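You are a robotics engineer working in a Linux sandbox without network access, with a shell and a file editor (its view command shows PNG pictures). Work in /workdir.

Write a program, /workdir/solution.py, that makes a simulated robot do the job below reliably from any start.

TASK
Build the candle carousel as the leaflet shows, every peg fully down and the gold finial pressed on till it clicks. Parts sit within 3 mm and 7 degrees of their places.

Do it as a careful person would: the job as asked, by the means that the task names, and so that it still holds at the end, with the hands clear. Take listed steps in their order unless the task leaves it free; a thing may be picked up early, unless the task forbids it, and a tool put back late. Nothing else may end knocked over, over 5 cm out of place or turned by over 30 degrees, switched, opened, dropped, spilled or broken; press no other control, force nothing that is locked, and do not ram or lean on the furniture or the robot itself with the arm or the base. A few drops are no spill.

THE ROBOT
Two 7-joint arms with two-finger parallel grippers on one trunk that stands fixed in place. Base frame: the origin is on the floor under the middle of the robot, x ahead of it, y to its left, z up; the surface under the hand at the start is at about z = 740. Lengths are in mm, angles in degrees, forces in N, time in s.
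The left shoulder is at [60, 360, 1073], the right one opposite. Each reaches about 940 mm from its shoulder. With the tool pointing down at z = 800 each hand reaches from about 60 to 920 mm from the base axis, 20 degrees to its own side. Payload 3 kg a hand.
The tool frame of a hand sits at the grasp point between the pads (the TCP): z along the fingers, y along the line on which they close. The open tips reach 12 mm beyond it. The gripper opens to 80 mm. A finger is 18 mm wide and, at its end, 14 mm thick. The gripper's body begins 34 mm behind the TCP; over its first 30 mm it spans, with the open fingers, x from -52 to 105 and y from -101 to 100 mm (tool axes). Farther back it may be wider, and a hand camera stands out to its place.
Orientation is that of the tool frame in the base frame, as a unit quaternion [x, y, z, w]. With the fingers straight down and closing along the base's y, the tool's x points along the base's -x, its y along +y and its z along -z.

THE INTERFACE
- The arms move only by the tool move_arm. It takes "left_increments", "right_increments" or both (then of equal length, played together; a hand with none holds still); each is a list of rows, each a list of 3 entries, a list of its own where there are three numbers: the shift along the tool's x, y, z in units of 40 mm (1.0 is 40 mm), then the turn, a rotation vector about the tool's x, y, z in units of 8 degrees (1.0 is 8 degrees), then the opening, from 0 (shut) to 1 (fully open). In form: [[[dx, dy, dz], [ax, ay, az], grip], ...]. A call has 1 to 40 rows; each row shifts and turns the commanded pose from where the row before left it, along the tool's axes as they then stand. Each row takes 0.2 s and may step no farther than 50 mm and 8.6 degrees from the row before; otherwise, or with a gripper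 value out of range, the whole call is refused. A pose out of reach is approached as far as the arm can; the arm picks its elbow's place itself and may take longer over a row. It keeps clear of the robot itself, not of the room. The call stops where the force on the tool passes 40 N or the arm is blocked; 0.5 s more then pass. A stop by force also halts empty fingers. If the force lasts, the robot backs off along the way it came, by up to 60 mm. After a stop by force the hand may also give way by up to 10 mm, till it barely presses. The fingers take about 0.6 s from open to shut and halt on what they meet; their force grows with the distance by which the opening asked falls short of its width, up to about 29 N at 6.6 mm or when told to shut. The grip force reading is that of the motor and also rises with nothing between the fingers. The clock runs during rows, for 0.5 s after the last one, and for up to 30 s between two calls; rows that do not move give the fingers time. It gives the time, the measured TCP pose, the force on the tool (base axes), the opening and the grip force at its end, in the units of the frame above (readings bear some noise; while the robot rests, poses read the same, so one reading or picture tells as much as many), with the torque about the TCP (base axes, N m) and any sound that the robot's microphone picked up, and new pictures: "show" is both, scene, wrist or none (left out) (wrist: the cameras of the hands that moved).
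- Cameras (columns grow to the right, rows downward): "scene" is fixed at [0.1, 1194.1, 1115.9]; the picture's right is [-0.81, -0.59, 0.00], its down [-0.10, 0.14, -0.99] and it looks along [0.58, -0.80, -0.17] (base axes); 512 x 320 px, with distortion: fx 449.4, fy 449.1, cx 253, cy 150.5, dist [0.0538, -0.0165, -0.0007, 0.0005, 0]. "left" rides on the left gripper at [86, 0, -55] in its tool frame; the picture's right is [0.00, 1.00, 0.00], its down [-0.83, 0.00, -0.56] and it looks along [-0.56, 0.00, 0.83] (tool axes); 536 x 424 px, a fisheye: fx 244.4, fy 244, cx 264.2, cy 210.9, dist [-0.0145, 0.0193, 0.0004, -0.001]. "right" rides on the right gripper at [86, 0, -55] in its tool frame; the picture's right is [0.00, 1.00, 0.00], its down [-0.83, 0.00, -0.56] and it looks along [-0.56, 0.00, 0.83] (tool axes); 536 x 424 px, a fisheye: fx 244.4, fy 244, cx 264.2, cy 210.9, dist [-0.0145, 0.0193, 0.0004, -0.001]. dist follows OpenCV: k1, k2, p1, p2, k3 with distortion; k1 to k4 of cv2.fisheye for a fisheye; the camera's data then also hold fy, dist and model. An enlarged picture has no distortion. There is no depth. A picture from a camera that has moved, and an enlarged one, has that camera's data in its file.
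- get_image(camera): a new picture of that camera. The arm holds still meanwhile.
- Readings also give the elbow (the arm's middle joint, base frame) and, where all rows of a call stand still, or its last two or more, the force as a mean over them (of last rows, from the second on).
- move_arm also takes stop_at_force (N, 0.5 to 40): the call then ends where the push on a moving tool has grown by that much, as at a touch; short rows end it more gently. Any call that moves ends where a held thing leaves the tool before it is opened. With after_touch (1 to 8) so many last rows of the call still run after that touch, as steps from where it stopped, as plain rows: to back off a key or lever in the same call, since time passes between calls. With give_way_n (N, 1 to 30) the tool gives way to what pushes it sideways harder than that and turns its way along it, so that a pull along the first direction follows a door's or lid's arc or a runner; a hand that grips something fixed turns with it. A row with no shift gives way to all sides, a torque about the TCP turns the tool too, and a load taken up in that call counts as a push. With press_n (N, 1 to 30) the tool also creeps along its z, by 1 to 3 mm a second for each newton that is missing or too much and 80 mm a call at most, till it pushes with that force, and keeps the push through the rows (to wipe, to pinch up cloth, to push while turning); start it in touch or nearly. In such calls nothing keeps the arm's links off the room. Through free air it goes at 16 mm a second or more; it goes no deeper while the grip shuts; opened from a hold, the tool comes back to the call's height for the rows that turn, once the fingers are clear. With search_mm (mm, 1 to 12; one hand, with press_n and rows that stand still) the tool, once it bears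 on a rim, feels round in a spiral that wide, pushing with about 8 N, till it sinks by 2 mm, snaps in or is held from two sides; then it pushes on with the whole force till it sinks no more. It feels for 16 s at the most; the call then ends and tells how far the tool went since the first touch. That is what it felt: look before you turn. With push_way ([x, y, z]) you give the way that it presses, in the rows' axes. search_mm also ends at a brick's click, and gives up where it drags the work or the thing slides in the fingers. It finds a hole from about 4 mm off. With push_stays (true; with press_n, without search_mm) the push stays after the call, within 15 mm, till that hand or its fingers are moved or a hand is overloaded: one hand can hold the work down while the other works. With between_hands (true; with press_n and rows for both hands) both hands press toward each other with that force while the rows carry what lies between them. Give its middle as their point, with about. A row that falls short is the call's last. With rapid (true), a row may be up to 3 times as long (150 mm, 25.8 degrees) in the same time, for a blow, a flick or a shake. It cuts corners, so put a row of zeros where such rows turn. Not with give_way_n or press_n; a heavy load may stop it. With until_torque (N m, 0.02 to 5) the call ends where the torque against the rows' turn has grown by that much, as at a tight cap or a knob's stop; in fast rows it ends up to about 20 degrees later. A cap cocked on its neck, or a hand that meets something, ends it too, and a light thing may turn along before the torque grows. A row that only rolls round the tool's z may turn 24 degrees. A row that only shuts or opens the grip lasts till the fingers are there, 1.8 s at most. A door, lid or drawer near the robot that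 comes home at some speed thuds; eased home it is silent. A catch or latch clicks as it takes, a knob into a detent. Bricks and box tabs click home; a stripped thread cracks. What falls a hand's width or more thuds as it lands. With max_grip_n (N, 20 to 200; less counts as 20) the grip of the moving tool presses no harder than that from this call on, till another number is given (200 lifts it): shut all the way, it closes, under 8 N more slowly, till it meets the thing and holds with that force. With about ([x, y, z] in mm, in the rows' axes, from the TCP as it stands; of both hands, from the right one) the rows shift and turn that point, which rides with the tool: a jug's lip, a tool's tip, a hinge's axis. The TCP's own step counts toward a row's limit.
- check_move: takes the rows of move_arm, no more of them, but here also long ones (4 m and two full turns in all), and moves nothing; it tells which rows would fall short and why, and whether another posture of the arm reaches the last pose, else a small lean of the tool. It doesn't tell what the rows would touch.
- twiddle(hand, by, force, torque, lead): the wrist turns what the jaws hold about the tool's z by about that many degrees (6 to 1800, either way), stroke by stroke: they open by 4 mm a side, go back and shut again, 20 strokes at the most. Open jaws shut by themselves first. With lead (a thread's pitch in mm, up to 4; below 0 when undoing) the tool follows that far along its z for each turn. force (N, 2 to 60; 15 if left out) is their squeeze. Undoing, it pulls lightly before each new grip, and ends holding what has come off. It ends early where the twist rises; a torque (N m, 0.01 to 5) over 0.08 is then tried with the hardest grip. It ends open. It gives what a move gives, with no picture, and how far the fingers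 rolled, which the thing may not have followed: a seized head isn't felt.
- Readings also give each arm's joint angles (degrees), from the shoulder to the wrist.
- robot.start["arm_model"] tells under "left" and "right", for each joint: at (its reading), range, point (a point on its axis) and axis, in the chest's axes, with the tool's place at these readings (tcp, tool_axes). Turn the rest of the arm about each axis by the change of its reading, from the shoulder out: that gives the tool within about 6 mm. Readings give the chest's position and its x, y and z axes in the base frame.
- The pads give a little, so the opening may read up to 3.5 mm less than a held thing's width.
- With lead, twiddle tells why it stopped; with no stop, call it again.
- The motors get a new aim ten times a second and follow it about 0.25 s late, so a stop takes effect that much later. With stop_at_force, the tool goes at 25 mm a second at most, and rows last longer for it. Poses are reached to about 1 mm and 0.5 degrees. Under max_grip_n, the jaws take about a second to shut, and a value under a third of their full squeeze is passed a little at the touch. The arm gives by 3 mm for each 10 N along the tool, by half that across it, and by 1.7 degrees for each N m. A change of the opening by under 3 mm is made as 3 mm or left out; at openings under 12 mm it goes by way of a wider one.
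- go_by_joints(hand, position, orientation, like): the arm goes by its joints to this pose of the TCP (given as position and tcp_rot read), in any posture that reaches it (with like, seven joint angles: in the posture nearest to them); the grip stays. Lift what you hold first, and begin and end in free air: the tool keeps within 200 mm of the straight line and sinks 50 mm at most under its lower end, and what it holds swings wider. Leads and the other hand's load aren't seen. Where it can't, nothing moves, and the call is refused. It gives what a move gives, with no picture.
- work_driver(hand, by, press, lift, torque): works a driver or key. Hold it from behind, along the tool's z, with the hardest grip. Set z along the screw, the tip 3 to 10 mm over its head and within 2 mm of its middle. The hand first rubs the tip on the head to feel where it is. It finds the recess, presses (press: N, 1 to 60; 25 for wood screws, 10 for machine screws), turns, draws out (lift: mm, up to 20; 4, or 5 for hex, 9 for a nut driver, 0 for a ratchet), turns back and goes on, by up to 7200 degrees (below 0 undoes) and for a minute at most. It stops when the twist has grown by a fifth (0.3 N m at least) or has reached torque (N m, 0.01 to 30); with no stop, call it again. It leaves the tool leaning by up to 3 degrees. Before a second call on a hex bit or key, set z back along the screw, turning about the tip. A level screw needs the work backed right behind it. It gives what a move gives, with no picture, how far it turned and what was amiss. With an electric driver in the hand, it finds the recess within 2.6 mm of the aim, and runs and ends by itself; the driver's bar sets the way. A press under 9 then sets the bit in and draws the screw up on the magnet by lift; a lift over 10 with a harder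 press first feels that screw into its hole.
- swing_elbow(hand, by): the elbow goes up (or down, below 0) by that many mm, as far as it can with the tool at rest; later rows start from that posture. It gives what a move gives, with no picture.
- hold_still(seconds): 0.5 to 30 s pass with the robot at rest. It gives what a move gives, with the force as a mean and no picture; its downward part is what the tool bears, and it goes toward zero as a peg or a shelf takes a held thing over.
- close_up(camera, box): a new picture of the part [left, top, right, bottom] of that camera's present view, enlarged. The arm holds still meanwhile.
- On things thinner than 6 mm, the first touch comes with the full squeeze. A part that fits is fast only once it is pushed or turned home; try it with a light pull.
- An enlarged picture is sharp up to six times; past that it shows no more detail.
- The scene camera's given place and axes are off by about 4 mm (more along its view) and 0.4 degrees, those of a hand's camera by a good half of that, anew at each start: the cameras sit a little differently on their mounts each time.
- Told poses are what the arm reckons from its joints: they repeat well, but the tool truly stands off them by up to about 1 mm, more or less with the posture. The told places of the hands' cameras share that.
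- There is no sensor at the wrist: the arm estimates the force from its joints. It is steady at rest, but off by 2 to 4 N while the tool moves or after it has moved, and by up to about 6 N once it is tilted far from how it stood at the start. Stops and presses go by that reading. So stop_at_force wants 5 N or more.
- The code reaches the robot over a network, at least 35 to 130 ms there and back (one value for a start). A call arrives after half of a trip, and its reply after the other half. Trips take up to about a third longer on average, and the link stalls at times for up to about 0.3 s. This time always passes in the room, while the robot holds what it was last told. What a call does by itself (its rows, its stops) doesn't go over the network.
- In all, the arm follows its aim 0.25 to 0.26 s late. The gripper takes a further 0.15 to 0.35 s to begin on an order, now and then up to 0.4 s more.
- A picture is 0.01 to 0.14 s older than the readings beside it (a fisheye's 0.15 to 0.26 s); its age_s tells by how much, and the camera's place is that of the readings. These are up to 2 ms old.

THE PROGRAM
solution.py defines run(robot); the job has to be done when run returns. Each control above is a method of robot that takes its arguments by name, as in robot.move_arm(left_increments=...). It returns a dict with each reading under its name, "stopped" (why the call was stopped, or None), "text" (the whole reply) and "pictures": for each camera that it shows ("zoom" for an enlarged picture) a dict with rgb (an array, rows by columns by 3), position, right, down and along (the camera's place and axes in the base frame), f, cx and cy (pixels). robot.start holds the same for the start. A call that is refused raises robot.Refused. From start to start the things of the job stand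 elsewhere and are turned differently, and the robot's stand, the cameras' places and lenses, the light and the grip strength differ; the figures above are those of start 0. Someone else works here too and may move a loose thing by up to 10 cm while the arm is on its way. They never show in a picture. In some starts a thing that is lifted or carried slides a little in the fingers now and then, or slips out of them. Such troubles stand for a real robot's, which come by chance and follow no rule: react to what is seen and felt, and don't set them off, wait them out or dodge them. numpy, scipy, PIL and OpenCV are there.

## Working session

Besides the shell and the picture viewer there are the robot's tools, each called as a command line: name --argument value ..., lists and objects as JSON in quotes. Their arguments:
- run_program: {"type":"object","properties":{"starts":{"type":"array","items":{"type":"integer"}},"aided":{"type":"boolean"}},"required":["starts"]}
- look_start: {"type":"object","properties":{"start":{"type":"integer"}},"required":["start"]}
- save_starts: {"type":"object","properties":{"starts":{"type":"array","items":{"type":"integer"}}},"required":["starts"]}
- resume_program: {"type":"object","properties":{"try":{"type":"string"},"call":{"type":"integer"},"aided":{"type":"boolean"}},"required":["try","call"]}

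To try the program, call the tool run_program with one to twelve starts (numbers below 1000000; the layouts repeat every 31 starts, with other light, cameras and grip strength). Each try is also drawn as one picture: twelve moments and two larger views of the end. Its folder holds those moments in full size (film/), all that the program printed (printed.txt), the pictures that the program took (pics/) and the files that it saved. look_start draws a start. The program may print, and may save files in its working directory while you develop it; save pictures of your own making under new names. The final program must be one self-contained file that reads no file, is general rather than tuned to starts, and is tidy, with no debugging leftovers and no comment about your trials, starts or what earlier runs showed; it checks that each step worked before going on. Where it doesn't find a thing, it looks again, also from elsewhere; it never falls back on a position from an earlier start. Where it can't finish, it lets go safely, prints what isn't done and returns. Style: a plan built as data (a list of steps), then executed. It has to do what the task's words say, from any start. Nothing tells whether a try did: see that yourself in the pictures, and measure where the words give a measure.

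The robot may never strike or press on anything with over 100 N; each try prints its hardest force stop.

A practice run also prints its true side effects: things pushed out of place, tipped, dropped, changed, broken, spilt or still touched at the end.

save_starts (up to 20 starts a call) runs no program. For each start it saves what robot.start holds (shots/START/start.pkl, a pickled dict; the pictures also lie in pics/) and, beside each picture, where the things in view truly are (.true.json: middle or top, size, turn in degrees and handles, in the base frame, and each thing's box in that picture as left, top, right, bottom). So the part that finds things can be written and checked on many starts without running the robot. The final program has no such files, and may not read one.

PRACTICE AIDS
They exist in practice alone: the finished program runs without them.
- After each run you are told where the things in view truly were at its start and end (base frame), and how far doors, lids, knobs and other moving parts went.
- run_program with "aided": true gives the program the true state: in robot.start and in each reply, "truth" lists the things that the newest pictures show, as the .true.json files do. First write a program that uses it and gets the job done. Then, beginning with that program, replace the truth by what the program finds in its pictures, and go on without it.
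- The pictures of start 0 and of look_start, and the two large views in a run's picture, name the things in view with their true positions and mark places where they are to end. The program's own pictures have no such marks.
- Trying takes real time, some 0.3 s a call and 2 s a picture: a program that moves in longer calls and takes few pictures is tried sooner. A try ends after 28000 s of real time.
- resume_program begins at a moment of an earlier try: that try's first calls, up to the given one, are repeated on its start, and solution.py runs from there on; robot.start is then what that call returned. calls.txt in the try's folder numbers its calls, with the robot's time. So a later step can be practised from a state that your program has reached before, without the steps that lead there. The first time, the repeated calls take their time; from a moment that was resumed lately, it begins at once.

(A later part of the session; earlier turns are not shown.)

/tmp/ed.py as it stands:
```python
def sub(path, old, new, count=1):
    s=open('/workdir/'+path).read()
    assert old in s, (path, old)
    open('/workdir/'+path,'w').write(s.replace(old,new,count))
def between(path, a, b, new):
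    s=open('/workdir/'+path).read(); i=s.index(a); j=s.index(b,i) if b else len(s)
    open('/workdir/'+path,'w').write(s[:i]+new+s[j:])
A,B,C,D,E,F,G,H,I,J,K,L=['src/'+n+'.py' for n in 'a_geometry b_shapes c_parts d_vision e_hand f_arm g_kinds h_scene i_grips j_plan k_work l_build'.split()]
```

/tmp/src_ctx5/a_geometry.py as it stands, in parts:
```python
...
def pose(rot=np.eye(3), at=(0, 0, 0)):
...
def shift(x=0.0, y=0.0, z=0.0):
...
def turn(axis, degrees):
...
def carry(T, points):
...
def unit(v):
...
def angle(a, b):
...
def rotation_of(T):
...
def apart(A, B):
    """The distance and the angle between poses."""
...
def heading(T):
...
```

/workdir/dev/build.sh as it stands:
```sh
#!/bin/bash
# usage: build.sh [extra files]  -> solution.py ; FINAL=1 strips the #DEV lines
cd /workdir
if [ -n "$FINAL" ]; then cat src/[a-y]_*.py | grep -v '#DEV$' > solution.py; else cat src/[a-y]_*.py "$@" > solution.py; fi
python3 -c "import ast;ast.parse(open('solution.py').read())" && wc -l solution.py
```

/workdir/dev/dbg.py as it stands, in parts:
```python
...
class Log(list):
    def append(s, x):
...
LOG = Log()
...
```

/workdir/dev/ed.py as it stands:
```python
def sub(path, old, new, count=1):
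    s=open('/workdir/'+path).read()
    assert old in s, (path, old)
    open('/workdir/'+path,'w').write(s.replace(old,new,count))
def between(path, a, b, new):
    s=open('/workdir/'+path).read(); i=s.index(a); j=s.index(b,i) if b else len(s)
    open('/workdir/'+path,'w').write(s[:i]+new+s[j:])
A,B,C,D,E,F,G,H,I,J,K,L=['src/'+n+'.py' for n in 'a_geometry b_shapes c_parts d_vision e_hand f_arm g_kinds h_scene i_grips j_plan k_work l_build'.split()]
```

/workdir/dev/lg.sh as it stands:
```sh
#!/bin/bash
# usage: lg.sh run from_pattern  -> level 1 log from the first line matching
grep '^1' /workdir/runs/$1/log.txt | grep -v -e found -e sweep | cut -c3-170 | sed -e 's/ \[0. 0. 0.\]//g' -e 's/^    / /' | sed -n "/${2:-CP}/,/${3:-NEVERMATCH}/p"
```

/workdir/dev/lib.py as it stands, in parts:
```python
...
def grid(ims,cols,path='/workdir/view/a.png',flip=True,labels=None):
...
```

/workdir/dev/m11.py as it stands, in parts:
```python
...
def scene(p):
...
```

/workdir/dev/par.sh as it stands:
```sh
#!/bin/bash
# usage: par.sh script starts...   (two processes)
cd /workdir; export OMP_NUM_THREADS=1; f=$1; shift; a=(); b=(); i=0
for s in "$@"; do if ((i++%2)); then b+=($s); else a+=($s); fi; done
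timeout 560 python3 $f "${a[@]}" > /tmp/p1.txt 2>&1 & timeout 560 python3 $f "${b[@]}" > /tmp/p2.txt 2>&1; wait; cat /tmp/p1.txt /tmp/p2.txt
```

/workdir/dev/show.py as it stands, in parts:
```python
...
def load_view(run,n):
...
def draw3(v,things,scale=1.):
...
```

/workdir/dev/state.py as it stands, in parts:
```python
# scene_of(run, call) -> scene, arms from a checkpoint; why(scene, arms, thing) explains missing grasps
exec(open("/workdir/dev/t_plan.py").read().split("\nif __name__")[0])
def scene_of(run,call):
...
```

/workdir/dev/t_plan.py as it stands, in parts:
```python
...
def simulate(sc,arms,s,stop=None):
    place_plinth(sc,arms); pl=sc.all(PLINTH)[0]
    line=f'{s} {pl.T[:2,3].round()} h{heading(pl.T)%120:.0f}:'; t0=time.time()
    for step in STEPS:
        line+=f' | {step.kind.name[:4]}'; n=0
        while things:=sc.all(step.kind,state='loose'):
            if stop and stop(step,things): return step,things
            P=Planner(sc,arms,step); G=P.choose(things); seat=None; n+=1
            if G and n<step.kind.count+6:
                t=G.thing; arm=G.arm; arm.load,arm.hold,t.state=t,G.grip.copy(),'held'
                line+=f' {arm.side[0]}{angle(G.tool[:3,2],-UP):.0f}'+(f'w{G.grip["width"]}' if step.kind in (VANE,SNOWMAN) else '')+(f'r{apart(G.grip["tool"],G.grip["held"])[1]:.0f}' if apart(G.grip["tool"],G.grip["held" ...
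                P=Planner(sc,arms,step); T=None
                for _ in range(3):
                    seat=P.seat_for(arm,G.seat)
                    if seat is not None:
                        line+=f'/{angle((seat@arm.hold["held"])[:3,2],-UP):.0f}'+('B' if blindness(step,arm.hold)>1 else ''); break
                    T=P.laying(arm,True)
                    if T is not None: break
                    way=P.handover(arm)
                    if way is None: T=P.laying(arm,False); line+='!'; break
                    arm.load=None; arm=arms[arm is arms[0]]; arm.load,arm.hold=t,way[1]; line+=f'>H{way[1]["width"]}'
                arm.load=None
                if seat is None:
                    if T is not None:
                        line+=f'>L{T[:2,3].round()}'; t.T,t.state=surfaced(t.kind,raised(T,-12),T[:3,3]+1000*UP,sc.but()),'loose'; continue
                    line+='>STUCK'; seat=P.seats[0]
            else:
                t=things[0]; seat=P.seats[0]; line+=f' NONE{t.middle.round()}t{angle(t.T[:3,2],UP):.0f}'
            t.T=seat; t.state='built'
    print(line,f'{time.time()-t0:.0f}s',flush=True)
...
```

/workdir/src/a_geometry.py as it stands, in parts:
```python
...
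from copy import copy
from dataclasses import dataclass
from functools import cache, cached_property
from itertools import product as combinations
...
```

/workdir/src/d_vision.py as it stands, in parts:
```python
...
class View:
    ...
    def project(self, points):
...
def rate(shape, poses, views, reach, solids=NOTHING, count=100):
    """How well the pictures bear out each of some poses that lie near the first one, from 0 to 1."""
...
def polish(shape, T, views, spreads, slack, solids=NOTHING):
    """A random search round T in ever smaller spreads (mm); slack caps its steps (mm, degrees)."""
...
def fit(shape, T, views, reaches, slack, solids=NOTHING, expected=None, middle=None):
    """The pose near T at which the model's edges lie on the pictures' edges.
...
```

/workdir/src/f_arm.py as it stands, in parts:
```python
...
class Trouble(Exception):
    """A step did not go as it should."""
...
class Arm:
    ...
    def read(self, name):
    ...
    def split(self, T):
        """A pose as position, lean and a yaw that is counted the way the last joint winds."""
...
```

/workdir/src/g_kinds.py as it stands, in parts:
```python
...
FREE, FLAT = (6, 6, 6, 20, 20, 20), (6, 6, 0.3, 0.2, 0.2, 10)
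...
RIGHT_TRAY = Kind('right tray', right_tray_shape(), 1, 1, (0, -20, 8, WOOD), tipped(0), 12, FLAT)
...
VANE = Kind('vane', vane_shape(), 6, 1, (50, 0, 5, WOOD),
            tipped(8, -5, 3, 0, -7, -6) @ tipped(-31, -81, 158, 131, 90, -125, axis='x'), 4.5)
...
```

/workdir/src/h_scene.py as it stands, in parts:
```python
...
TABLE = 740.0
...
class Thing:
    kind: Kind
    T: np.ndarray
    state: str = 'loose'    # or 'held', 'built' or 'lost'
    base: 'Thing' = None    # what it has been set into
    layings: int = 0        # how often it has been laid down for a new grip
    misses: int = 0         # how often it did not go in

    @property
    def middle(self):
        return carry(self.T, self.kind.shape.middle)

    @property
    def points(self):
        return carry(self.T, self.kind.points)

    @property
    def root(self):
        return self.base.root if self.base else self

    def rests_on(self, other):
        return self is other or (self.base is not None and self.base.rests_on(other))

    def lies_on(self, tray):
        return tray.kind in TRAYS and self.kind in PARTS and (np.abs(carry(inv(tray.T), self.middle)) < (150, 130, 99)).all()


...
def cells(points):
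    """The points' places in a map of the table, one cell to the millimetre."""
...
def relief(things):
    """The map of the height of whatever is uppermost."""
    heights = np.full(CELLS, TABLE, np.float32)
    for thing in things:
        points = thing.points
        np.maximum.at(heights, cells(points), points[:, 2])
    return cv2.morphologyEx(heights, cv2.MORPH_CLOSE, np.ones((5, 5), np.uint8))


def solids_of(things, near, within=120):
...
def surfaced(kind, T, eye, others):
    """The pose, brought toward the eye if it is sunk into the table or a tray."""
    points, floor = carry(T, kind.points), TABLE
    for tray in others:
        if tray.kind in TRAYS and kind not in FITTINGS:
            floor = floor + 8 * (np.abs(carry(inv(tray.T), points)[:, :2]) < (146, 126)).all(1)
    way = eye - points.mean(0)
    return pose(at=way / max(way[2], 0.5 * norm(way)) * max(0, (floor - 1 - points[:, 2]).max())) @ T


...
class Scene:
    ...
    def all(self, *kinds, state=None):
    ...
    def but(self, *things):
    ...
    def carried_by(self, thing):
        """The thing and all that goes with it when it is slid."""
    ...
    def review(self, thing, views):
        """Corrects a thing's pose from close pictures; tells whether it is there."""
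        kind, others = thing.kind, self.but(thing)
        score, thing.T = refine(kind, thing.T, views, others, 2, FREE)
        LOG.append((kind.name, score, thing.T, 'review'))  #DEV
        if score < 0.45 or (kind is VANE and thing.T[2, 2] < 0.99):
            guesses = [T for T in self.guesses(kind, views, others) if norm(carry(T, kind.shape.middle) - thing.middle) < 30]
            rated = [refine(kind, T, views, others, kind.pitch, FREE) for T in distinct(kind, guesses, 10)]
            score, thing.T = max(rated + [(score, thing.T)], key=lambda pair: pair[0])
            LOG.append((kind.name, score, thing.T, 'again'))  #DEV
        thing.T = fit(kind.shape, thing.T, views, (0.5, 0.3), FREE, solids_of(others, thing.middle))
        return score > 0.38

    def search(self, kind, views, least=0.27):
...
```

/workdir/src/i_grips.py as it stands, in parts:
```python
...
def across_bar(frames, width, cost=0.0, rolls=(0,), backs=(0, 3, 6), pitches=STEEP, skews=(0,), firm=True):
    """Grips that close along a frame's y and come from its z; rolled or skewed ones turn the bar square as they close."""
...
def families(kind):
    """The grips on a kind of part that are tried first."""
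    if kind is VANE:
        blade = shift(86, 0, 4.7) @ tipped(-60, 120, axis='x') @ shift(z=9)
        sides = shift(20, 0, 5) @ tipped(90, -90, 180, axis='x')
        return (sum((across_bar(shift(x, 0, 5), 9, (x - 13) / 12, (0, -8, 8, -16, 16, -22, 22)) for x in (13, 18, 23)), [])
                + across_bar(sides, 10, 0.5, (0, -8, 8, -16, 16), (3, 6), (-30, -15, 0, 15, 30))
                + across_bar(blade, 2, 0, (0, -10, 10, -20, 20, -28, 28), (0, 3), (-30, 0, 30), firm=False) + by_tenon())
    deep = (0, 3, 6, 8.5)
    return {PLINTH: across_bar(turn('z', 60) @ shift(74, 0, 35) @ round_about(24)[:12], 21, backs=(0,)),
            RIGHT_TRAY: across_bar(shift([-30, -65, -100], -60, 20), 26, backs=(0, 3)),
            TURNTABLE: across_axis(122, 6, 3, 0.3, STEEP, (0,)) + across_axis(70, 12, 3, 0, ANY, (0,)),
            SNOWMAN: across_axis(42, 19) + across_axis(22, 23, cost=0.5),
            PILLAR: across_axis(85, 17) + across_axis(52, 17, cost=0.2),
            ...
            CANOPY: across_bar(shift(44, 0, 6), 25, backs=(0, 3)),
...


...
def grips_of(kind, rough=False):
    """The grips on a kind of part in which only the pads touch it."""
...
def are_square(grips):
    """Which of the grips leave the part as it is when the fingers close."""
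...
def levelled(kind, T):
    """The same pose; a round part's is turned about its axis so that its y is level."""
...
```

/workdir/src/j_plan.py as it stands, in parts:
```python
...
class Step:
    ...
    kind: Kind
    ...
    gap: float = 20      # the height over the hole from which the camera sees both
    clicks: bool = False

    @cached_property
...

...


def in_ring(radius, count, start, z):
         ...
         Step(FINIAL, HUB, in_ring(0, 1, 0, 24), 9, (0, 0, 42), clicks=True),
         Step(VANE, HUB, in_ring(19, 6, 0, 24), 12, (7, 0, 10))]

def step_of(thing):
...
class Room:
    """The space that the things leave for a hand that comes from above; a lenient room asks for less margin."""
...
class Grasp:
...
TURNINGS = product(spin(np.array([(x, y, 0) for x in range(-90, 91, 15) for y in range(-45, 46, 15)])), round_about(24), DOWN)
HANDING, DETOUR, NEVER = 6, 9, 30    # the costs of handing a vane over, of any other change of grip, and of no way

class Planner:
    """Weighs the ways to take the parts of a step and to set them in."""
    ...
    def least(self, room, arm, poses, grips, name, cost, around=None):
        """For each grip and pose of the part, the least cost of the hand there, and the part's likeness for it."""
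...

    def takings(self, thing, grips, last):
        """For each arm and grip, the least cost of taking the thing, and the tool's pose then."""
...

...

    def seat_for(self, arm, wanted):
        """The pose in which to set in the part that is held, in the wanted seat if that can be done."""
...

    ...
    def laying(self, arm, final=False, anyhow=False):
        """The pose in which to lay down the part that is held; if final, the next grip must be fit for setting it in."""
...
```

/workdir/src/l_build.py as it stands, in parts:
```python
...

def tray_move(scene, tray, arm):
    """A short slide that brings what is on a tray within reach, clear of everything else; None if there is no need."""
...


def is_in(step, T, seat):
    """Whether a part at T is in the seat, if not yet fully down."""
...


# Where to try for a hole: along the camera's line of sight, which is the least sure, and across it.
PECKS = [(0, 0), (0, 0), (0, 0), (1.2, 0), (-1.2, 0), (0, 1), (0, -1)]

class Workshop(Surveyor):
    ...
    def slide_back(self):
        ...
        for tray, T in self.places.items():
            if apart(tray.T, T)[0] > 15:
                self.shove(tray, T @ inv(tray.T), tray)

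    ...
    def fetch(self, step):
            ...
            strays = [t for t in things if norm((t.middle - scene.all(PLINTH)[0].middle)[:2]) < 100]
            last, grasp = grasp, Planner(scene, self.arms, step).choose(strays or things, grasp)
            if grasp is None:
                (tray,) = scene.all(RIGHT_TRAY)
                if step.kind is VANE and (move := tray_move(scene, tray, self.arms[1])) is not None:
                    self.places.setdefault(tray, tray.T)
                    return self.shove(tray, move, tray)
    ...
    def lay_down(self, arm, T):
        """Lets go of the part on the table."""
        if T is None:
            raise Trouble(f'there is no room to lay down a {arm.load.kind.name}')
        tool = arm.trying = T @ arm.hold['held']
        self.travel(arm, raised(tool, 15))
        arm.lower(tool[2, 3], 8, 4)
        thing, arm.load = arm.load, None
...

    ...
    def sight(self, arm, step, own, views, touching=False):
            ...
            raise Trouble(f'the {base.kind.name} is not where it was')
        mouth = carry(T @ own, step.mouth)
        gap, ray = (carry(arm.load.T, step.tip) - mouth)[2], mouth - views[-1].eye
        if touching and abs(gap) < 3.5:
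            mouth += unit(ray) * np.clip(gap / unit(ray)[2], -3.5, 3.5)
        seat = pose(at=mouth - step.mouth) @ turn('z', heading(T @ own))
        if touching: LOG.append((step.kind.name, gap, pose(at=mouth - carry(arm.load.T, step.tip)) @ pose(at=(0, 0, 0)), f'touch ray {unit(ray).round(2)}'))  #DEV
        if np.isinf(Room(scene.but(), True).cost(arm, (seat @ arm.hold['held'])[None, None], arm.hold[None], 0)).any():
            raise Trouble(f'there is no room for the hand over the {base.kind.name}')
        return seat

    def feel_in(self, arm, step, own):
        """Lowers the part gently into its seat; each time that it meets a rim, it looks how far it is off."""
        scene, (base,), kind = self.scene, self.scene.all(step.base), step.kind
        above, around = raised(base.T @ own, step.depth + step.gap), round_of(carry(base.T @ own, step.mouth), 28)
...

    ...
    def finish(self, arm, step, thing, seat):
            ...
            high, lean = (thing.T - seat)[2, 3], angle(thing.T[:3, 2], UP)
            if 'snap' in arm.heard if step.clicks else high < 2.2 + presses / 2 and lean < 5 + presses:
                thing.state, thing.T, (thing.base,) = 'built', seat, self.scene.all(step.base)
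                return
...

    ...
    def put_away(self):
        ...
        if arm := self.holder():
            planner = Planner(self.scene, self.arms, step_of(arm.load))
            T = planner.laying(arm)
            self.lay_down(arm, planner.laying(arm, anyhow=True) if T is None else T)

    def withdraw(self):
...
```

View /workdir/view/a.png

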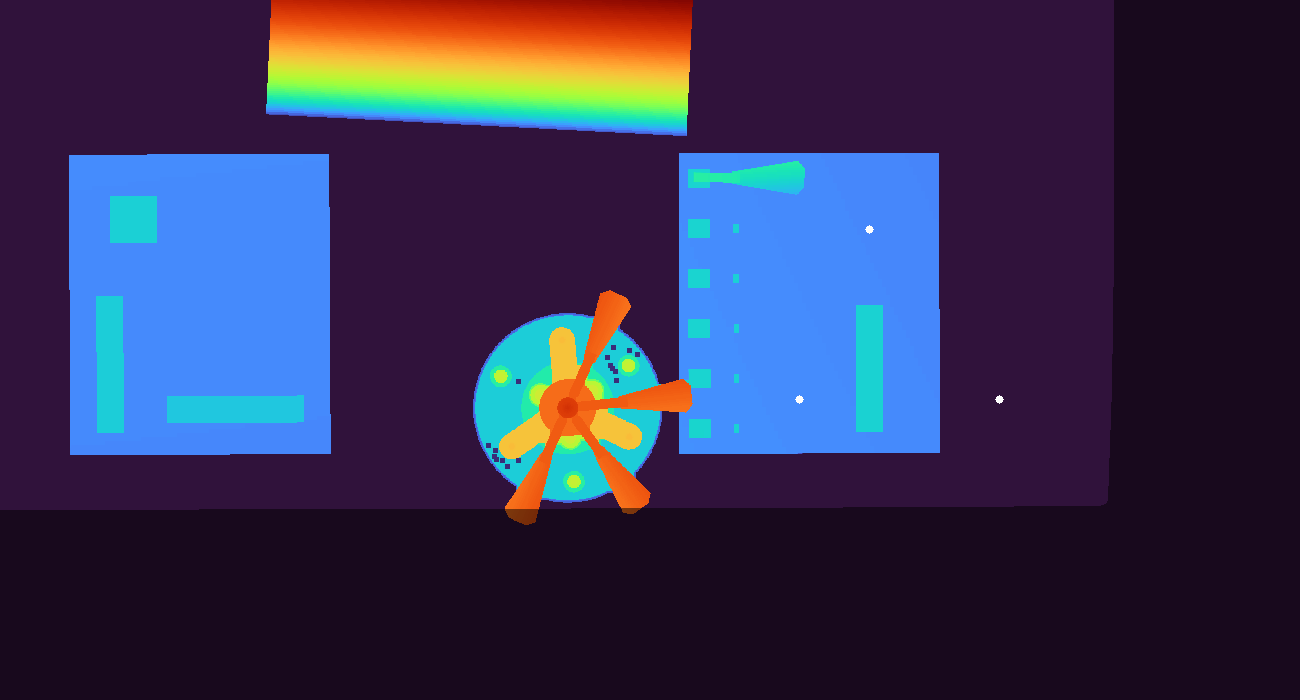

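```bash
cd /workdir; cat > /tmp/t.py <<'EOF'
exec(open('/workdir/dev/show.py').read().split("if __name__")[0])
for run,ns in (('022_start16',(585,587)),('022_start16',(589,591)),('022_start16',(553,555)),('022_start3',(535,537)),('022_start3',(433,435))):
    vs=[load_view(run,n) for n in ns]; th=vs[-1].things
    ray=vs[-1].T[:3,2]
    t=min([t for t in th if t.kind is VANE and t.state=='loose'],key=lambda t:angle(t.middle-vs[-1].eye,ray))
    tray=[t for t in th if t.kind is RIGHT_TRAY][0]
    print(run,ns,vs[0].side,'eye',vs[0].eye,vs[1].eye,'rot between',rotation_of(inv(vs[0].tool)@vs[1].tool),'prior',t.T[:3,3])
    sol=solids_of([o for o in th if o is not t and o.state!='held'],t.middle)
    for v in ([vs[0]],[vs[1]],vs):
        T=polish(VANE.shape,t.T,v,(2,1.4,1,.7),FREE,sol)
        for _ in range(3): T=fit(VANE.shape,T,v,(1,.6,.5,.3),FREE,sol)
        S=tray.T
        for _ in range(3): S=fit(RIGHT_TRAY.shape,S,v,(2,1,.6,.5,.3),(6,6,6,.1,.1,1),solids_of([t],t.middle),middle=carry(inv(tray.T),t.T[:3,3]))
        print('  ',len(v),T[:3,3],'x',T[:3,0],'y',T[:3,1],round(rate(VANE.shape,T[None],v,.4,sol,300)[0],2),'tray',carry(S@inv(tray.T),t.T[:3,3])-t.T[:3,3])
EOF
python3 /tmp/t.py; dev/lg.sh 022_start16 | head -4
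```

```text
022_start16 (585, 587) right eye [ 653.76 -111.3   952.9 ] [653.76 -73.7  951.79] rot between [-0.02 -0.01  0.02] prior [703.45 -21.03 763.5 ]
   1 [704.48 -21.44 755.74] x [-0.1  -1.   -0.01] y [ 1.   -0.1  -0.01] 0.67 tray [-0.24  0.17 -1.03]
   1 [705.5  -21.88 752.34] x [-0.11 -0.99  0.05] y [ 0.99 -0.11 -0.01] 0.67 tray [-0.07  0.26 -0.99]
   2 [704.28 -21.44 756.52] x [-0.1 -1.   0. ] y [ 1.   -0.1  -0.02] 0.64 tray [-0.12  0.33 -1.1 ]
022_start16 (589, 591) right eye [ 653.95 -111.41  948.  ] [653.36 -73.7  948.1 ] rot between [ 0.01 -0.02 -0.01] prior [704.36 -21.45 757.88]
   1 [704.68 -21.27 755.76] x [-0.09 -1.   -0.01] y [ 1.   -0.09 -0.01] 0.67 tray [-0.01  0.3  -1.32]
   1 [705.42 -22.18 752.22] x [-0.11 -0.99  0.05] y [ 0.99 -0.11 -0.01] 0.66 tray [-0.24 -0.06 -1.1 ]
   2 [704.93 -21.96 754.21] x [-0.1  -0.99  0.03] y [ 0.99 -0.1  -0.01] 0.69 tray [-0.22 -0.05 -0.85]
022_start16 (553, 555) left eye [494.98  30.61 896.03] [456.87  34.62 896.23] rot between [ 0.02 -0.02 -0.  ] prior [453.57  -0.08 763.63]
   1 [452.31  -1.88 762.  ] x [-0.08 -1.   -0.05] y [ 1.   -0.08  0.01] 0.61 tray [-0.78 -0.6  -0.6 ]
   1 [453.08  -3.09 762.16] x [-0.09 -0.99 -0.07] y [ 1.   -0.09  0.  ] 0.66 tray [-1.03 -0.87 -0.5 ]
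   2 [453.11  -1.44 764.64] x [-0.09 -0.99 -0.08] y [ 1.   -0.09  0.  ] 0.66 tray [-0.93 -0.8  -0.97]
022_start3 (535, 537) right eye [ 662.36 -185.25  828.63] [ 623.76 -185.75  829.03] rot between [0.04 0.01 0.02] prior [620.54 -49.57 766.11]
   1 [620.08 -50.5  767.46] x [ 0.01 -0.99 -0.11] y [ 1.    0.01 -0.04] 0.49 tray [-1.27  0.28 -1.09]
   1 [619.79 -49.73 767.21] x [ 0.01 -0.99 -0.13] y [ 1.    0.01 -0.05] 0.63 tray [-1.01 -0.41 -0.48]
   2 [620.03 -50.38 767.35] x [ 0.01 -0.99 -0.11] y [ 1.    0.01 -0.03] 0.58 tray [-1.11 -0.5  -0.7 ]
022_start3 (433, 435) right eye [731.92 -13.48 896.57] [769.42 -13.67 896.47] rot between [0.01 0.03 0.02] prior [771.7  -48.78 763.87]
   1 [772.45 -51.33 761.55] x [-0.   -1.   -0.03] y [ 1. -0. -0.] 0.54 tray [ 0.12 -1.12  0.56]
   1 [771.28 -51.71 763.8 ] x [-0.   -1.   -0.06] y [ 1.   -0.    0.02] 0.68 tray [-0.19 -1.33  0.29]
   2 [771.33 -49.8  766.52] x [-0.   -1.   -0.07] y [ 1.   -0.    0.03] 0.61 tray [-0.01 -1.16  0.73]
CP 0 survey   real 0
 calibrate pads 0.76 [-0.1 -0.4 -3. ] [-0.1 -0.   0.1]
 calibrate pads 0.79 [-2.9 -0.4  1.7] [ 0.  0. -0.]
 correct right tray 0.51 [ 569.4 -120.7  739.7] [ 0.1 -0.  -4.7]
```

```bash
cd /workdir; cat > /tmp/t.py <<'EOF'
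exec(open('/workdir/dev/show.py').read().split("if __name__")[0])
ims=[]
vs=[load_view('022_start16',n) for n in (585,587)]; th=vs[-1].things
t=[t for t in th if t.kind is VANE and t.state=='loose'][0]
sol=solids_of([o for o in th if o is not t and o.state!='held'],t.middle)
T0=t.T
for z in (763.5,762,759,756):
    T=pose(at=(0,0,z-T0[2,3]))@T0
    for _ in range(4): T=fit(VANE.shape,T,vs,(1,.6,.5,.3),(6,6,.01,20,20,20),sol,middle=np.zeros(3))
    print(z,T[:3,3],T[2,:2],[round(rate(VANE.shape,T[None],vs,r,sol,300)[0],2) for r in (.25,.4,.8)])
    if z in (762,756):
        v=vs[1]; im=draw3(v,[Thing(VANE,T)],2.4); uv=v.project(carry(T,VANE.points))*2.4; a,b=uv.min(0).astype(int)-25,uv.max(0).astype(int)+25
        ims.append(im[max(a[1],0):b[1],max(a[0],0):b[0]])
grid(ims,1)
EOF
python3 /tmp/t.py
```

```text
763.5 [703.12 -21.01 763.5 ] [-0.06  0.01] [np.float64(0.55), np.float64(0.63), np.float64(0.78)]
762 [703.39 -21.06 762.  ] [-0.05  0.  ] [np.float64(0.54), np.float64(0.62), np.float64(0.78)]
759 [704.08 -21.48 759.  ] [-0.03  0.01] [np.float64(0.57), np.float64(0.65), np.float64(0.79)]
756 [704.78 -21.48 756.  ] [0.01 0.02] [np.float64(0.57), np.float64(0.65), np.float64(0.78)]
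```

View /workdir/view/a.png

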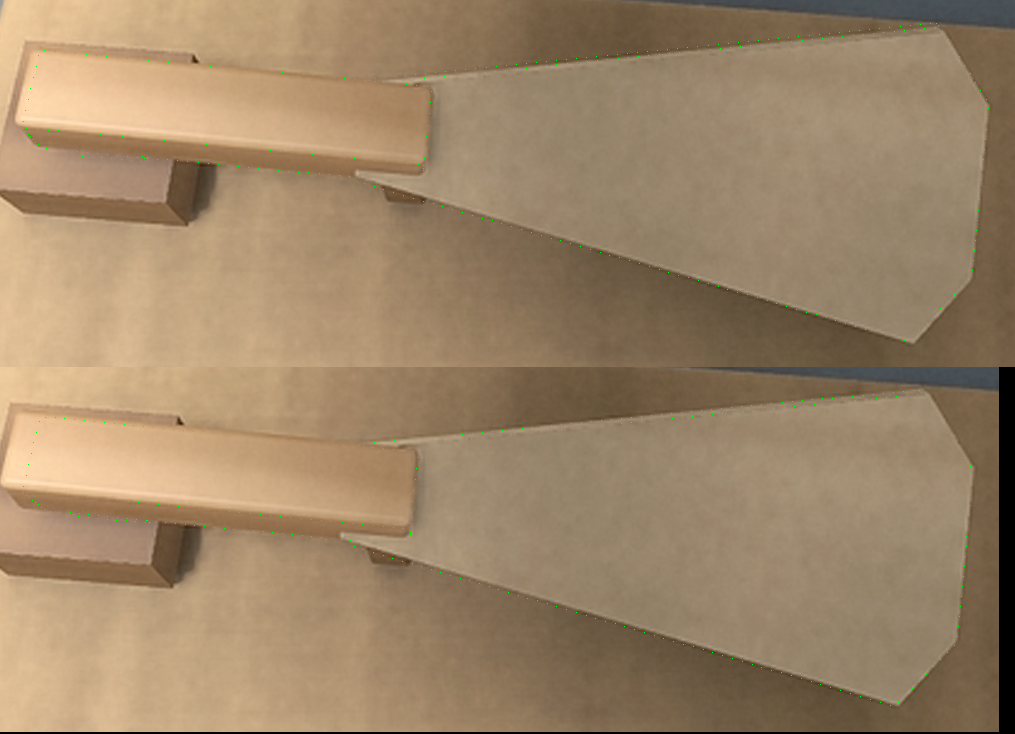

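```bash
cd /workdir; cat > /tmp/e.py <<'EOF'
exec(open('/workdir/dev/ed.py').read())
sub(A,"from dataclasses import dataclass\n","from dataclasses import dataclass, replace\n")
# scene
sub(H,'''    def lies_on(self, tray):''','''    @property
    def racked(self):
        return self.kind is VANE and self.T[2, 2] > 0.99

    def lies_on(self, tray):''')
sub(H,"cv2.MORPH_CLOSE, np.ones((5, 5), np.uint8))","cv2.MORPH_CLOSE, np.ones((7, 7), np.uint8))")
sub(H,"    points, floor = carry(T, kind.points), TABLE\n","    points, floor = carry(T, kind.points), TABLE + 3 * Thing(kind, T).racked\n")
sub(H,"if score < 0.45 or (kind is VANE and thing.T[2, 2] < 0.99):","if score < 0.45 or (kind is VANE and not thing.racked):")
sub(H,"        thing.T = fit(kind.shape, thing.T, views, (0.5, 0.3), FREE, solids_of(others, thing.middle))\n",
"""        T = fit(kind.shape, thing.T, views, (0.5, 0.3), FREE, solids_of(others, thing.middle))
        thing.T = surfaced(kind, T, views[-1].eye, others)
""")
# grips
sub(I,"""                + across_bar(sides, 10,""","""                + across_bar(shift([18, 23, 26], 0, 5), 9, 0.8, backs=(0, 3, 5), pitches=(-37, -22, -8, 8, 22, 37))
                + across_bar(sides, 10,""")
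# plan
sub(J,"    clicks: bool = False\n","    sag: float = 0       # how far its own weight tips it in its seat\n    clicks: bool = False\n")
sub(J,"in_ring(19, 6, 0, 24), 12, (7, 0, 10))]","in_ring(19, 6, 0, 24), 12, (3, 0, 10), sag=7)]")
between(J,"    def takings(self","    def seat_for(self",'''    def takings(self, thing, others, grips, last=None):
        """For each arm and grip, the least cost of taking the thing, and the tool's pose then."""
        room, around, T = Room(others), Room(others + [thing]), levelled(thing.kind, thing.T)[None]
        own = np.where(thing.racked & ~(are_square(grips) & grips['firm']), np.inf, grips['cost'])
        cost, poses = zip(*[self.least(room, arm, T, grips, 'tool', own, around) for arm in self.arms])
        cost, tools = np.array(cost)[..., 0], np.array(poses)[:, :, 0] @ grips['tool']
        if last:
            cost += np.minimum(apart(last.tool, tools)[1] / 40, 1.5)
            cost[int(last.arm is self.arms[0])] += 1.5
        return cost, tools

    def priorities(self, things, costs):
        """What it costs to go on with each thing and seat, with a view to the things and seats that are then left."""
        built = carry(self.seats, self.step.kind.points[::40])
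        hindrance = np.array([1 - norm((built - t.T[:3, 3])[..., :2], axis=2).min(1) / 120 for t in things]).clip(0)
        total = costs ** 2 + 3 * costs + 30 * (hindrance.sum(0) - hindrance - hindrance.sum(1, keepdims=True) / 2)
        for t, s in np.ndindex(costs.shape):
            rest = np.delete(np.delete(costs, t, 0), s, 1) ** 2
            total[t, s] += rest[linear_sum_assignment(rest)].sum()
        return total

    def choose(self, things, last=None):
        """The best grasp to go on with; it keeps near the last one, if given."""
        for grips, onward in ((self.grips, self.onward), (grips_of(self.step.kind, True), self.onward.max((0, 1)))):
            if not len(grips):
                break
            taking, tools = map(np.array, zip(*[self.takings(t, self.scene.but(t), grips, last) for t in things]))
            total = taking[..., None] + onward + (2 * (apart(self.seats, last.seat)[0] > 9) if last else 0)
            best = total.min((1, 2))
            order = self.priorities(things, np.minimum(best, NEVER + self.onward.min((0, 1))))
            order[[last is not None and t is last.thing for t in things]] -= 40
            if np.isfinite(best).any():
                t, s = np.unravel_index(np.where(np.isfinite(best), order, np.inf).argmin(), best.shape)
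                a, g = np.unravel_index(total[t, ..., s].argmin(), taking[t].shape)
                return Grasp(things[t], self.arms[a], grips[g], tools[t, a, g], self.seats[s])
        return None

    def tray_move(self, tray, things):
        """A short slide of a tray, clear of everything else, after which things on it can be taken; or None."""
        load = self.scene.carried_by(tray)
        rest, things = self.scene.but(*load), [t for t in things if t in load]
        rim, heights = tray.points[(np.abs(tray.kind.points[:, :2]) > (149, 129)).any(1)][::7], Room(rest).maps[3]
        ways = [(10.0 * len(things), None)]
        for move in shift(*np.transpose(SLIDES)):
            touches = [(heights[cells(rim + share * move[:3, 3])] > TABLE).sum() for share in np.linspace(0, 1, 8)]
            if max(touches) == touches[0] and norm(move[:3, 3]) / 25 + 2 * len(things) < min(way[0] for way in ways):
                moved = {t: replace(t, T=move @ t.T) for t in load}
                costs = [self.takings(moved[t], rest + [moved[o] for o in load if o is not t], self.grips)[0] for t in things]
                ways.append((sum(min(cost.min() + 1, 10) for cost in costs) + norm(move[:3, 3]) / 25, move))
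        return min(ways, key=lambda way: way[0])[1]

''')
sub(J,"HANDING, DETOUR, NEVER = 6","SLIDES = [(0, -30), (-30, 0), (-25, -25), (0, -60), (-60, 0), (-45, -45), (-60, 30), (0, -90), (-90, 0), (-85, -40), (-115, 0)]\nHANDING, DETOUR, NEVER = 6")
# build
between(L,"def tray_move(","def is_in(","")
sub(L,"""            last, grasp = grasp, Planner(scene, self.arms, step).choose(strays or things, grasp)
            if grasp is None:
                (tray,) = scene.all(RIGHT_TRAY)
                if step.kind is VANE and (move := tray_move(scene, tray, self.arms[1])) is not None:
""","""            planner, (tray,) = Planner(scene, self.arms, step), scene.all(RIGHT_TRAY)
            last, grasp = grasp, planner.choose(strays or things, grasp)
            if grasp is None:
                if (move := planner.tray_move(tray, things)) is not None:
""")
sub(L,"if apart(tray.T, T)[0] > 15:","if apart(tray.T, T)[0] > 33:")
sub(L,"""PECKS = [(0, 0), (0, 0), (0, 0), (1.2, 0), (-1.2, 0), (0, 1), (0, -1)]""","""PECKS = [(0, 0), (0, 0), (1.3, 0), (-1.3, 0), (2.6, 0), (-2.6, 0), (0, 1), (0, -1)]""")
between(L,"        mouth = carry(T @ own, step.mouth)\n","    def feel_in(",'''        mouth = carry(T @ own, step.mouth)
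        gap, ray = (carry(arm.load.T, step.tip) - mouth)[2], unit(mouth - views[-1].eye)
        if touching and abs(gap) < 3.5:
            mouth += ray * gap * ray[2] / (ray[2] ** 2 + 0.09)
        seat = pose(at=mouth - step.mouth) @ turn('z', heading(T @ own))
        if touching: LOG.append((step.kind.name, gap, pose(at=mouth - carry(arm.load.T, step.tip)) @ pose(at=(0, 0, 0)), f'touch ray {unit(ray).round(2)}'))  #DEV
        tool = seat @ arm.hold['held']
        if np.greater(apart(tool, arm.trying), (4, 4)).any():
            if np.isinf(Room(scene.but(), True).cost(arm, tool[None, None], arm.hold[None], 0)).any():
                raise Trouble(f'there is no room for the hand over the {base.kind.name}')
        return seat

''')
sub(L,"""            if 'snap' in arm.heard if step.clicks else high < 2.2 + presses / 2 and lean < 5 + presses:
""","""            play = step.sag + presses
            if 'snap' in arm.heard if step.clicks else high < 2.2 + 0.4 * play and lean < 5 + play:
""")
sub(L,"""        if T is None:
            raise Trouble(f'there is no room to lay down a {arm.load.kind.name}')
""","""        if T is None:
            T = Planner(self.scene, self.arms, step_of(arm.load)).laying(arm, anyhow=True)
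        if T is None:
            raise Trouble(f'there is no room to lay down a {arm.load.kind.name}')
""")
sub(L,"""            planner = Planner(self.scene, self.arms, step_of(arm.load))
            T = planner.laying(arm)
            self.lay_down(arm, planner.laying(arm, anyhow=True) if T is None else T)
""","""            self.lay_down(arm, Planner(self.scene, self.arms, step_of(arm.load)).laying(arm))
""")
sub('dev/t_plan.py',"""            if G and n<""","""            if G is None and n<step.kind.count+6 and (mv:=P.tray_move(tray:=sc.all(RIGHT_TRAY)[0],things)) is not None:
                line+=f' SLIDE{mv[:2,3]}'
                for o in sc.carried_by(tray): o.T=mv@o.T
                continue
            if G and n<""")
sub('dev/t_plan.py',"T=P.laying(arm,False); line+='!'; break","T=P.laying(arm,False); line+='!' if T is not None else '!!'; T=P.laying(arm,anyhow=True) if T is None else T; break")
sub('dev/t_plan.py',"t.T=seat; t.state='built'","t.T=seat; t.state='built'; t.base=sc.all(step.base)[0]")
EOF
python3 /tmp/e.py; cat > /tmp/t.py <<'EOF'
exec(open('/workdir/dev/state.py').read())
for run,c in (('022_start16',386),('022_start3',402),('022_start25',399)):
    sc,arms=scene_of(run,c)
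    place_plinth=lambda *a:None
    simulate(sc,arms,run)
EOF
time python3 /tmp/t.py; ls /tmp/scene*.pkl
```

```text
022_start16 [583. 140.] h98: | turn | snow | pill | cand | cano | hub | fini | vane l18w9/15 l18w9/15 l5w9/8 l18w9/15 l18w9/15 SLIDE[-30.   0.] r25w9/22B 6s
022_start3 [640.  84.] h5: | turn | snow | pill | cand | cano | hub | fini | vane l3w9/0 l25w9/22B l5w9/8 r18w9/15 r25w9/22 SLIDE[-45. -45.] r18w9/15 6s
022_start25 [639.  71.] h75: | turn | snow | pill | cand | cano | hub | fini | vane l5w9/8 r18w9/15 l18w9/15 l5w9/8 r18w9/15 SLIDE[-30.   0.] r25w9/22 5s
/tmp/scene0.pkl
/tmp/scene1.pkl
/tmp/scene10.pkl
/tmp/scene11.pkl
/tmp/scene13.pkl
/tmp/scene18.pkl
/tmp/scene19.pkl
/tmp/scene2.pkl
/tmp/scene21.pkl
/tmp/scene23.pkl
/tmp/scene27.pkl
/tmp/scene28.pkl
/tmp/scene29.pkl
/tmp/scene4.pkl
/tmp/scene6.pkl
real	0m18.096s
user	0m15.652s
sys	0m2.428s
```

```bash
cd /workdir; time dev/par.sh dev/t_plan.py 0 1 2 4 6 10 11 18 21 23 27 29
```

```text
0 [654.  48.] h117: | turn l31/30B | snow l31w19/30 r29w19/30 l45w19/45 | pill l0/0 l15/15 l0/0 | cand r15/15 r0/0 l30/30 | cano l0/0 | hub r15/15 | fini r4/90 | vane r18w9/15 l5w9/8 l5w9/8 r18w9/15 r17w9r8^/0 SLIDE[-30.   0.] r25w9/22 23s
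2 [641. 114.] h31: | turn l29/45B | snow l30w19/30 l29w19/30 l3w23>L[707. 227.] l19w19/75B | pill l0/0 l1/0 l0/0 | cand r0/0 l15/15 r0/0 | cano l1/0 | hub r15/15 | fini r38/45 | vane l18w9/15 l25w9/22 l9w9r16^/0 r18w9/15 r36w2r10^~>H9/8 SLIDE[-60.   0.] r18w9/15 18s
6 [651.  50.] h7: | turn l15/15B | snow r30w19/30 l30w19/30 l45w19/45 | pill l15/15 l15/15 l15/15 | cand r15/15 l14/15 r15/15 | cano l0/0 | hub r0/0 | fini r7/90 | vane l4w9/8 r18w9/15 r18w9/15 r16w9r16^/0 l18w9r22^/0 NONE[ 565. -119.  753.]t73 19s
11 [682.  -1.] h11: | turn l15/15B | snow l30w19/30 l30w19/30 l18w12r15~>L[683. 243.] r19w19/75B | pill l0/0 l15/15 l15/15 | cand r16/15 r1/0 r15/15 | cano l0/0 | hub r15/15 | fini r7/90 | vane r19w9/15 r26w9/22 r4w9/8 r7w9r8^/0 r19w9/15 r5w10r8^!>L[ 737. -384.] r29w2r10^~>H9/15 16s
21 [689.  -0.] h39: | turn l30/30B | snow l30w19/30 l1w19!!>L[790. 470.] l30w19/30 NONE[828. 378. 759.]t92 | pill l1/0 l1/0 l1/0 | cand r0/0 r0/0 r0/0 | cano l1/0 | hub r30/30B | fini r21r15~>L[ 704. -496.] r39/45 | vane r18w9/15 r20w9r16^/0 r29w9r22^/15 r34w2r28^~!>L[ 735. -450.] r8w2^~>H9/15 SLIDE[-90.   0.] r18w9/15 r5w9/8 21s
27 [625.  85.] h21: | turn l15/15B | snow l30w19/30 r30w19/30 l29w12r15~>H23>L[ 577. -427.] r49w19/45 | pill l15/15 l15/15 l15/15 | cand r15/15 l30/30 r0/0 | cano l0/0 | hub r0/0 | fini r21/60B | vane l15w9r16^/0 r19w9/15 r19w9/15 l4w9/8 r39w2r20^~!>L[ 707. -237.] r8w2^~>H9/15 r17w10r45^~>L[ 514. -289.] l12w9r22^/0 16s
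1 [683. -20.] h11: | turn l15/15B | snow l48w19/45 l31w19/30 r24w19/75B | pill l0/0 l15/15 l15/15 | cand r16/15 r1/0 r0/0 | cano l0/0 | hub r0/0 | fini r21/60B | vane r19w9/15 r19w9/15 r12w9/8 r26w9/22 l17w10r49^~>L[638. 513.] l17w9r16^/0 SLIDE[-30.   0.] r11w9/8 22s
4 [659.  40.] h8: | turn l30/30B | snow l31w19/30 l0w23>L[642. 170.] r49w19/45 l30w60~>L[597. 507.] l49w19/45 | pill l0/0 l0/0 l15/15 | cand r15/15 r0/0 l14/15 | cano l0/0 | hub r15/15 | fini r17/45 | vane l4w9/0 r18w9/15 r19w9/15 r19w9/15 r24w10r45^~>L[ 829. -326.] r11w9r22^/15 SLIDE[-30.   0.] r26w9/22 18s
10 [631.  19.] h108: | turn l5/15B | snow r31w19/30 l30w19/30 l44w19/45 | pill l14/15 l15/15 l15/15 | cand r15/15 r1/0 r16/15 | cano l1/0 | hub r0/0 | fini r8/90 | vane r18w9/15 r18w9/15 l5w9/8 l3w9/0 r13w2r28^~>H9/15 r17w10r45^~>L[ 708. -247.] r12w9r22^/0 17s
18 [689.  -1.] h97: | turn l34/30B | snow r28w19/30 l30w19/30 l48w19/45 | pill l0/0 l15/15 l15/15 | cand r16/15 r1/0 r1/0 | cano l0/0 | hub r15/15 | fini r35/45 | vane r19w9/15 r19w9/15 r4w9/8 r19w9/15 NONE[ 587. -230.  760.]t38 l15w9r22^/0 13s
23 [675. -12.] h110: | turn l15/15B | snow l45w19/45 r43w19/45 r29w19/30 | pill l0/0 l15/15 l15/15 | cand r15/15 r0/0 r0/0 | cano l0/0 | hub r16/30 | fini r20/60B | vane r25w9/22 r18w9/15 r18w9/15 r10w9r16^/15 r19w10r15^~!>L[ 747. -374.] r29w2r10^~>H9/15 SLIDE[-30.   0.] r25w9/22 17s
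29 [635.  84.] h13: | turn l15/15B | snow l29w19/30 l47w19/45 l48w19/45 | pill l0/0 l1/0 l15/15 | cand r15/15 r0/0 l15/15 | cano l1/0 | hub r10/15 | fini r8/75B | vane l25w9/22 l3w9/0 r18w9/15 r18w9/15 r25w9/22 SLIDE[-60.   0.] r18w9/15 14s
real	1m54.981s
user	3m12.203s
sys	0m22.848s
```

```bash
cd /workdir; dev/build.sh dev/dbg.py
```

```text
2265 solution.py
```

run_program --starts '[3,0,28]'

```text
start 3: the program ran to its end; ended at 935 s after 597 calls; force stops 0; side effects: none; picture: runs/023_start3/film.png
truly, at the start (base frame, mm): carousel plinth middle [764.0, 139.0, 756.0], turned -85.0 degrees; carousel turntable middle [821.0, 549.0, 818.0], turned -113.0 degrees; carousel snowman middle [589.0, 441.0, 770.0], turned 3.0 degrees; carousel snowman middle [585.0, 572.0, 770.0], turned -47.0 degrees; carousel snowman middle [863.0, 344.0, 778.0], turned -64.0 degrees; carousel pillar middle [630.0, 540.0, 801.0], turned -90.0 degrees; carousel pillar middle [685.0, 540.0, 801.0], turned -90.0 degrees; carousel pillar middle [740.0, 540.0, 801.0], turned -90.0 degrees; carousel canopy middle [767.0, 398.0, 760.0], turned -90.0 degrees; vane hub middle [828.0, -250.0, 764.0], turned 20.0 degrees; carousel vane middle [620.0, -99.0, 763.0], turned -90.0 degrees; carousel vane middle [670.0, -99.0, 763.0], turned -90.0 degrees; carousel vane middle [720.0, -99.0, 763.0], turned -90.0 degrees; carousel vane middle [770.0, -99.0, 763.0], turned -90.0 degrees; carousel vane middle [820.0, -99.0, 763.0], turned -90.0 degrees; carousel vane middle [870.0, -99.0, 763.0], turned -90.0 degrees
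truly, at the end (base frame, mm): carousel plinth middle [640.0, 88.0, 756.0], turned -85.0 degrees; carousel turntable middle [640.0, 88.0, 818.0], turned 154.0 degrees; carousel snowman middle [610.0, 86.0, 793.0], turned -55.0 degrees; carousel snowman middle [656.0, 63.0, 793.0], turned -168.0 degrees; carousel snowman middle [653.0, 115.0, 793.0], turned -116.0 degrees; carousel pillar middle [600.0, 143.0, 800.0], turned -97.0 degrees; carousel pillar middle [611.0, 26.0, 800.0], turned -118.0 degrees; carousel pillar middle [707.0, 94.0, 800.0], turned -134.0 degrees; carousel canopy middle [657.0, 90.0, 844.0], turned -85.0 degrees; vane hub middle [640.0, 88.0, 885.0], turned 95.0 degrees; carousel vane middle [695.0, 127.0, 893.0], turned 35.0 degrees; carousel vane middle [584.0, 48.0, 892.0], turned -145.0 degrees; carousel vane middle [646.0, 20.0, 892.0], turned -85.0 degrees; carousel vane middle [633.0, 156.0, 892.0], turned 95.0 degrees; carousel vane middle [578.0, 116.0, 892.0], turned 155.0 degrees; carousel vane middle [702.0, 59.0, 893.0], turned -25.0 degrees
the plinth is not where it was.
The carousel is built.
built 19 real 1594

start 0: the program ran to its end; ended at 1206 s after 698 calls; force stops 1, the hardest at 40 N; side effects: none; picture: runs/023_start0/film.png
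truly, at the start (base frame, mm): carousel plinth middle [740.0, 99.0, 756.0], turned -93.0 degrees; carousel turntable middle [892.0, 527.0, 818.0], turned 158.0 degrees; carousel snowman middle [610.0, 325.0, 778.0], turned 141.0 degrees; carousel snowman middle [587.0, 283.0, 770.0], turned 3.0 degrees; carousel snowman middle [886.0, 341.0, 778.0], turned -94.0 degrees; carousel pillar middle [630.0, 490.0, 801.0], turned -90.0 degrees; carousel pillar middle [685.0, 490.0, 801.0], turned -90.0 degrees; carousel pillar middle [740.0, 490.0, 801.0], turned -90.0 degrees; carousel canopy middle [767.0, 348.0, 760.0], turned -90.0 degrees; vane hub middle [878.0, -264.0, 764.0], turned 133.0 degrees; carousel vane middle [609.0, -180.0, 763.0], turned -82.0 degrees; carousel vane middle [658.0, -173.0, 763.0], turned -82.0 degrees; carousel vane middle [708.0, -166.0, 763.0], turned -82.0 degrees; carousel vane middle [742.0, -350.0, 751.0], turned -23.0 degrees; carousel vane middle [807.0, -152.0, 763.0], turned -82.0 degrees; carousel vane middle [857.0, -145.0, 763.0], turned -82.0 degrees
truly, at the end (base frame, mm): carousel plinth middle [661.0, 39.0, 756.0], turned -93.0 degrees; carousel turntable middle [661.0, 39.0, 818.0], turned 26.0 degrees; carousel snowman middle [674.0, 12.0, 793.0], turned -176.0 degrees; carousel snowman middle [631.0, 41.0, 793.0], turned -94.0 degrees; carousel snowman middle [678.0, 64.0, 793.0], turned -175.0 degrees; carousel pillar middle [629.0, 99.0, 800.0], turned -79.0 degrees; carousel pillar middle [624.0, -18.0, 800.0], turned -141.0 degrees; carousel pillar middle [729.0, 36.0, 800.0], turned 69.0 degrees; carousel canopy middle [678.0, 38.0, 844.0], turned -93.0 degrees; vane hub middle [661.0, 39.0, 886.0],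 turned -99.0 degrees; carousel vane middle [724.0, 63.0, 894.0], turned 22.0 degrees; carousel vane middle [597.0, 13.0, 891.0], turned -159.0 degrees; carousel vane middle [608.0, 81.0, 894.0], turned 141.0 degrees; carousel vane middle [671.0, 106.0, 895.0], turned 82.0 degrees; carousel vane middle [714.0, -4.0, 891.0], turned -38.0 degrees; carousel vane middle [651.0, -29.0, 890.0], turned -99.0 degrees
the vane did not go in.
a part slipped out of the right hand.
the hub is not where it was.
the hub is not where it was.
the hub is not where it was.
task.action, *task.arguments) for _ in range(task.tries)):
                          ~~~~~~~~~~~~^^^^^^^^^^^^^^^^^^^^^^^^^^^^^^
  File "solution.py", line 2090, in attempt
    action(self, *arguments)
    ~~~~~~^^^^^^^^^^^^^^^^^^
  File "solution.py", line 2229, in f
    if self.troubles >= ABORT or time.time() - T0 > LONGEST_RUN or max([t.layings for t in self.scene.things] + [0]) > 3: raise RuntimeError('dev abort')
                                                                                                                          ^^^^^^^^^^^^^^^^^^^^^^^^^^^^^^^
RuntimeError: dev abort

built 19 real 2062

start 28: the program ran to its end; ended at 1147 s after 685 calls; force stops 0; side effects: none; picture: runs/023_start28/film.png
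truly, at the start (base frame, mm): carousel plinth middle [749.0, 18.0, 756.0], turned 164.0 degrees; carousel turntable middle [942.0, 450.0, 818.0], turned 77.0 degrees; carousel snowman middle [646.0, 229.0, 778.0], turned -80.0 degrees; carousel snowman middle [720.0, 276.0, 778.0], turned -116.0 degrees; carousel snowman middle [657.0, 378.0, 778.0], turned -106.0 degrees; carousel pillar middle [686.0, 438.0, 801.0], turned -93.0 degrees; carousel pillar middle [741.0, 436.0, 801.0], turned -93.0 degrees; carousel pillar middle [796.0, 433.0, 801.0], turned -93.0 degrees; carousel canopy middle [817.0, 290.0, 760.0], turned -93.0 degrees; vane hub middle [938.0, -357.0, 764.0], turned 1.0 degrees; carousel vane middle [670.0, -199.0, 763.0], turned -90.0 degrees; carousel vane middle [720.0, -199.0, 763.0], turned -90.0 degrees; carousel vane middle [770.0, -199.0, 763.0], turned -90.0 degrees; carousel vane middle [820.0, -199.0, 763.0], turned -90.0 degrees; carousel vane middle [870.0, -199.0, 763.0], turned -90.0 degrees; carousel vane middle [920.0, -199.0, 763.0], turned -90.0 degrees
truly, at the end (base frame, mm): carousel plinth middle [689.0, 4.0, 756.0], turned 164.0 degrees; carousel turntable middle [689.0, 4.0, 818.0], turned -75.0 degrees; carousel snowman middle [710.0, -17.0, 793.0], turned -31.0 degrees; carousel snowman middle [660.0, -4.0, 793.0], turned 23.0 degrees; carousel snowman middle [697.0, 33.0, 793.0], turned 169.0 degrees; carousel pillar middle [755.0, 21.0, 800.0], turned -85.0 degrees; carousel pillar middle [642.0, 53.0, 800.0], turned -52.0 degrees; carousel pillar middle [671.0, -61.0, 800.0], turned -117.0 degrees; carousel canopy middle [706.0, 9.0, 844.0], turned -76.0 degrees; vane hub middle [689.0, 4.0, 885.0], turned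 -16.0 degrees; carousel vane middle [672.0, 70.0, 893.0], turned 104.0 degrees; carousel vane middle [623.0, 22.0, 891.0], turned 164.0 degrees; carousel vane middle [754.0, -15.0, 894.0], turned -16.0 degrees; carousel vane middle [705.0, -62.0, 892.0], turned -76.0 degrees; carousel vane middle [738.0, 51.0, 895.0], turned 44.0 degrees; carousel vane middle [640.0, -44.0, 890.0], turned -136.0 degrees
a part slipped out of the left hand.
the hub is not where it was.
The carousel is built.
built 19 real 1879
```

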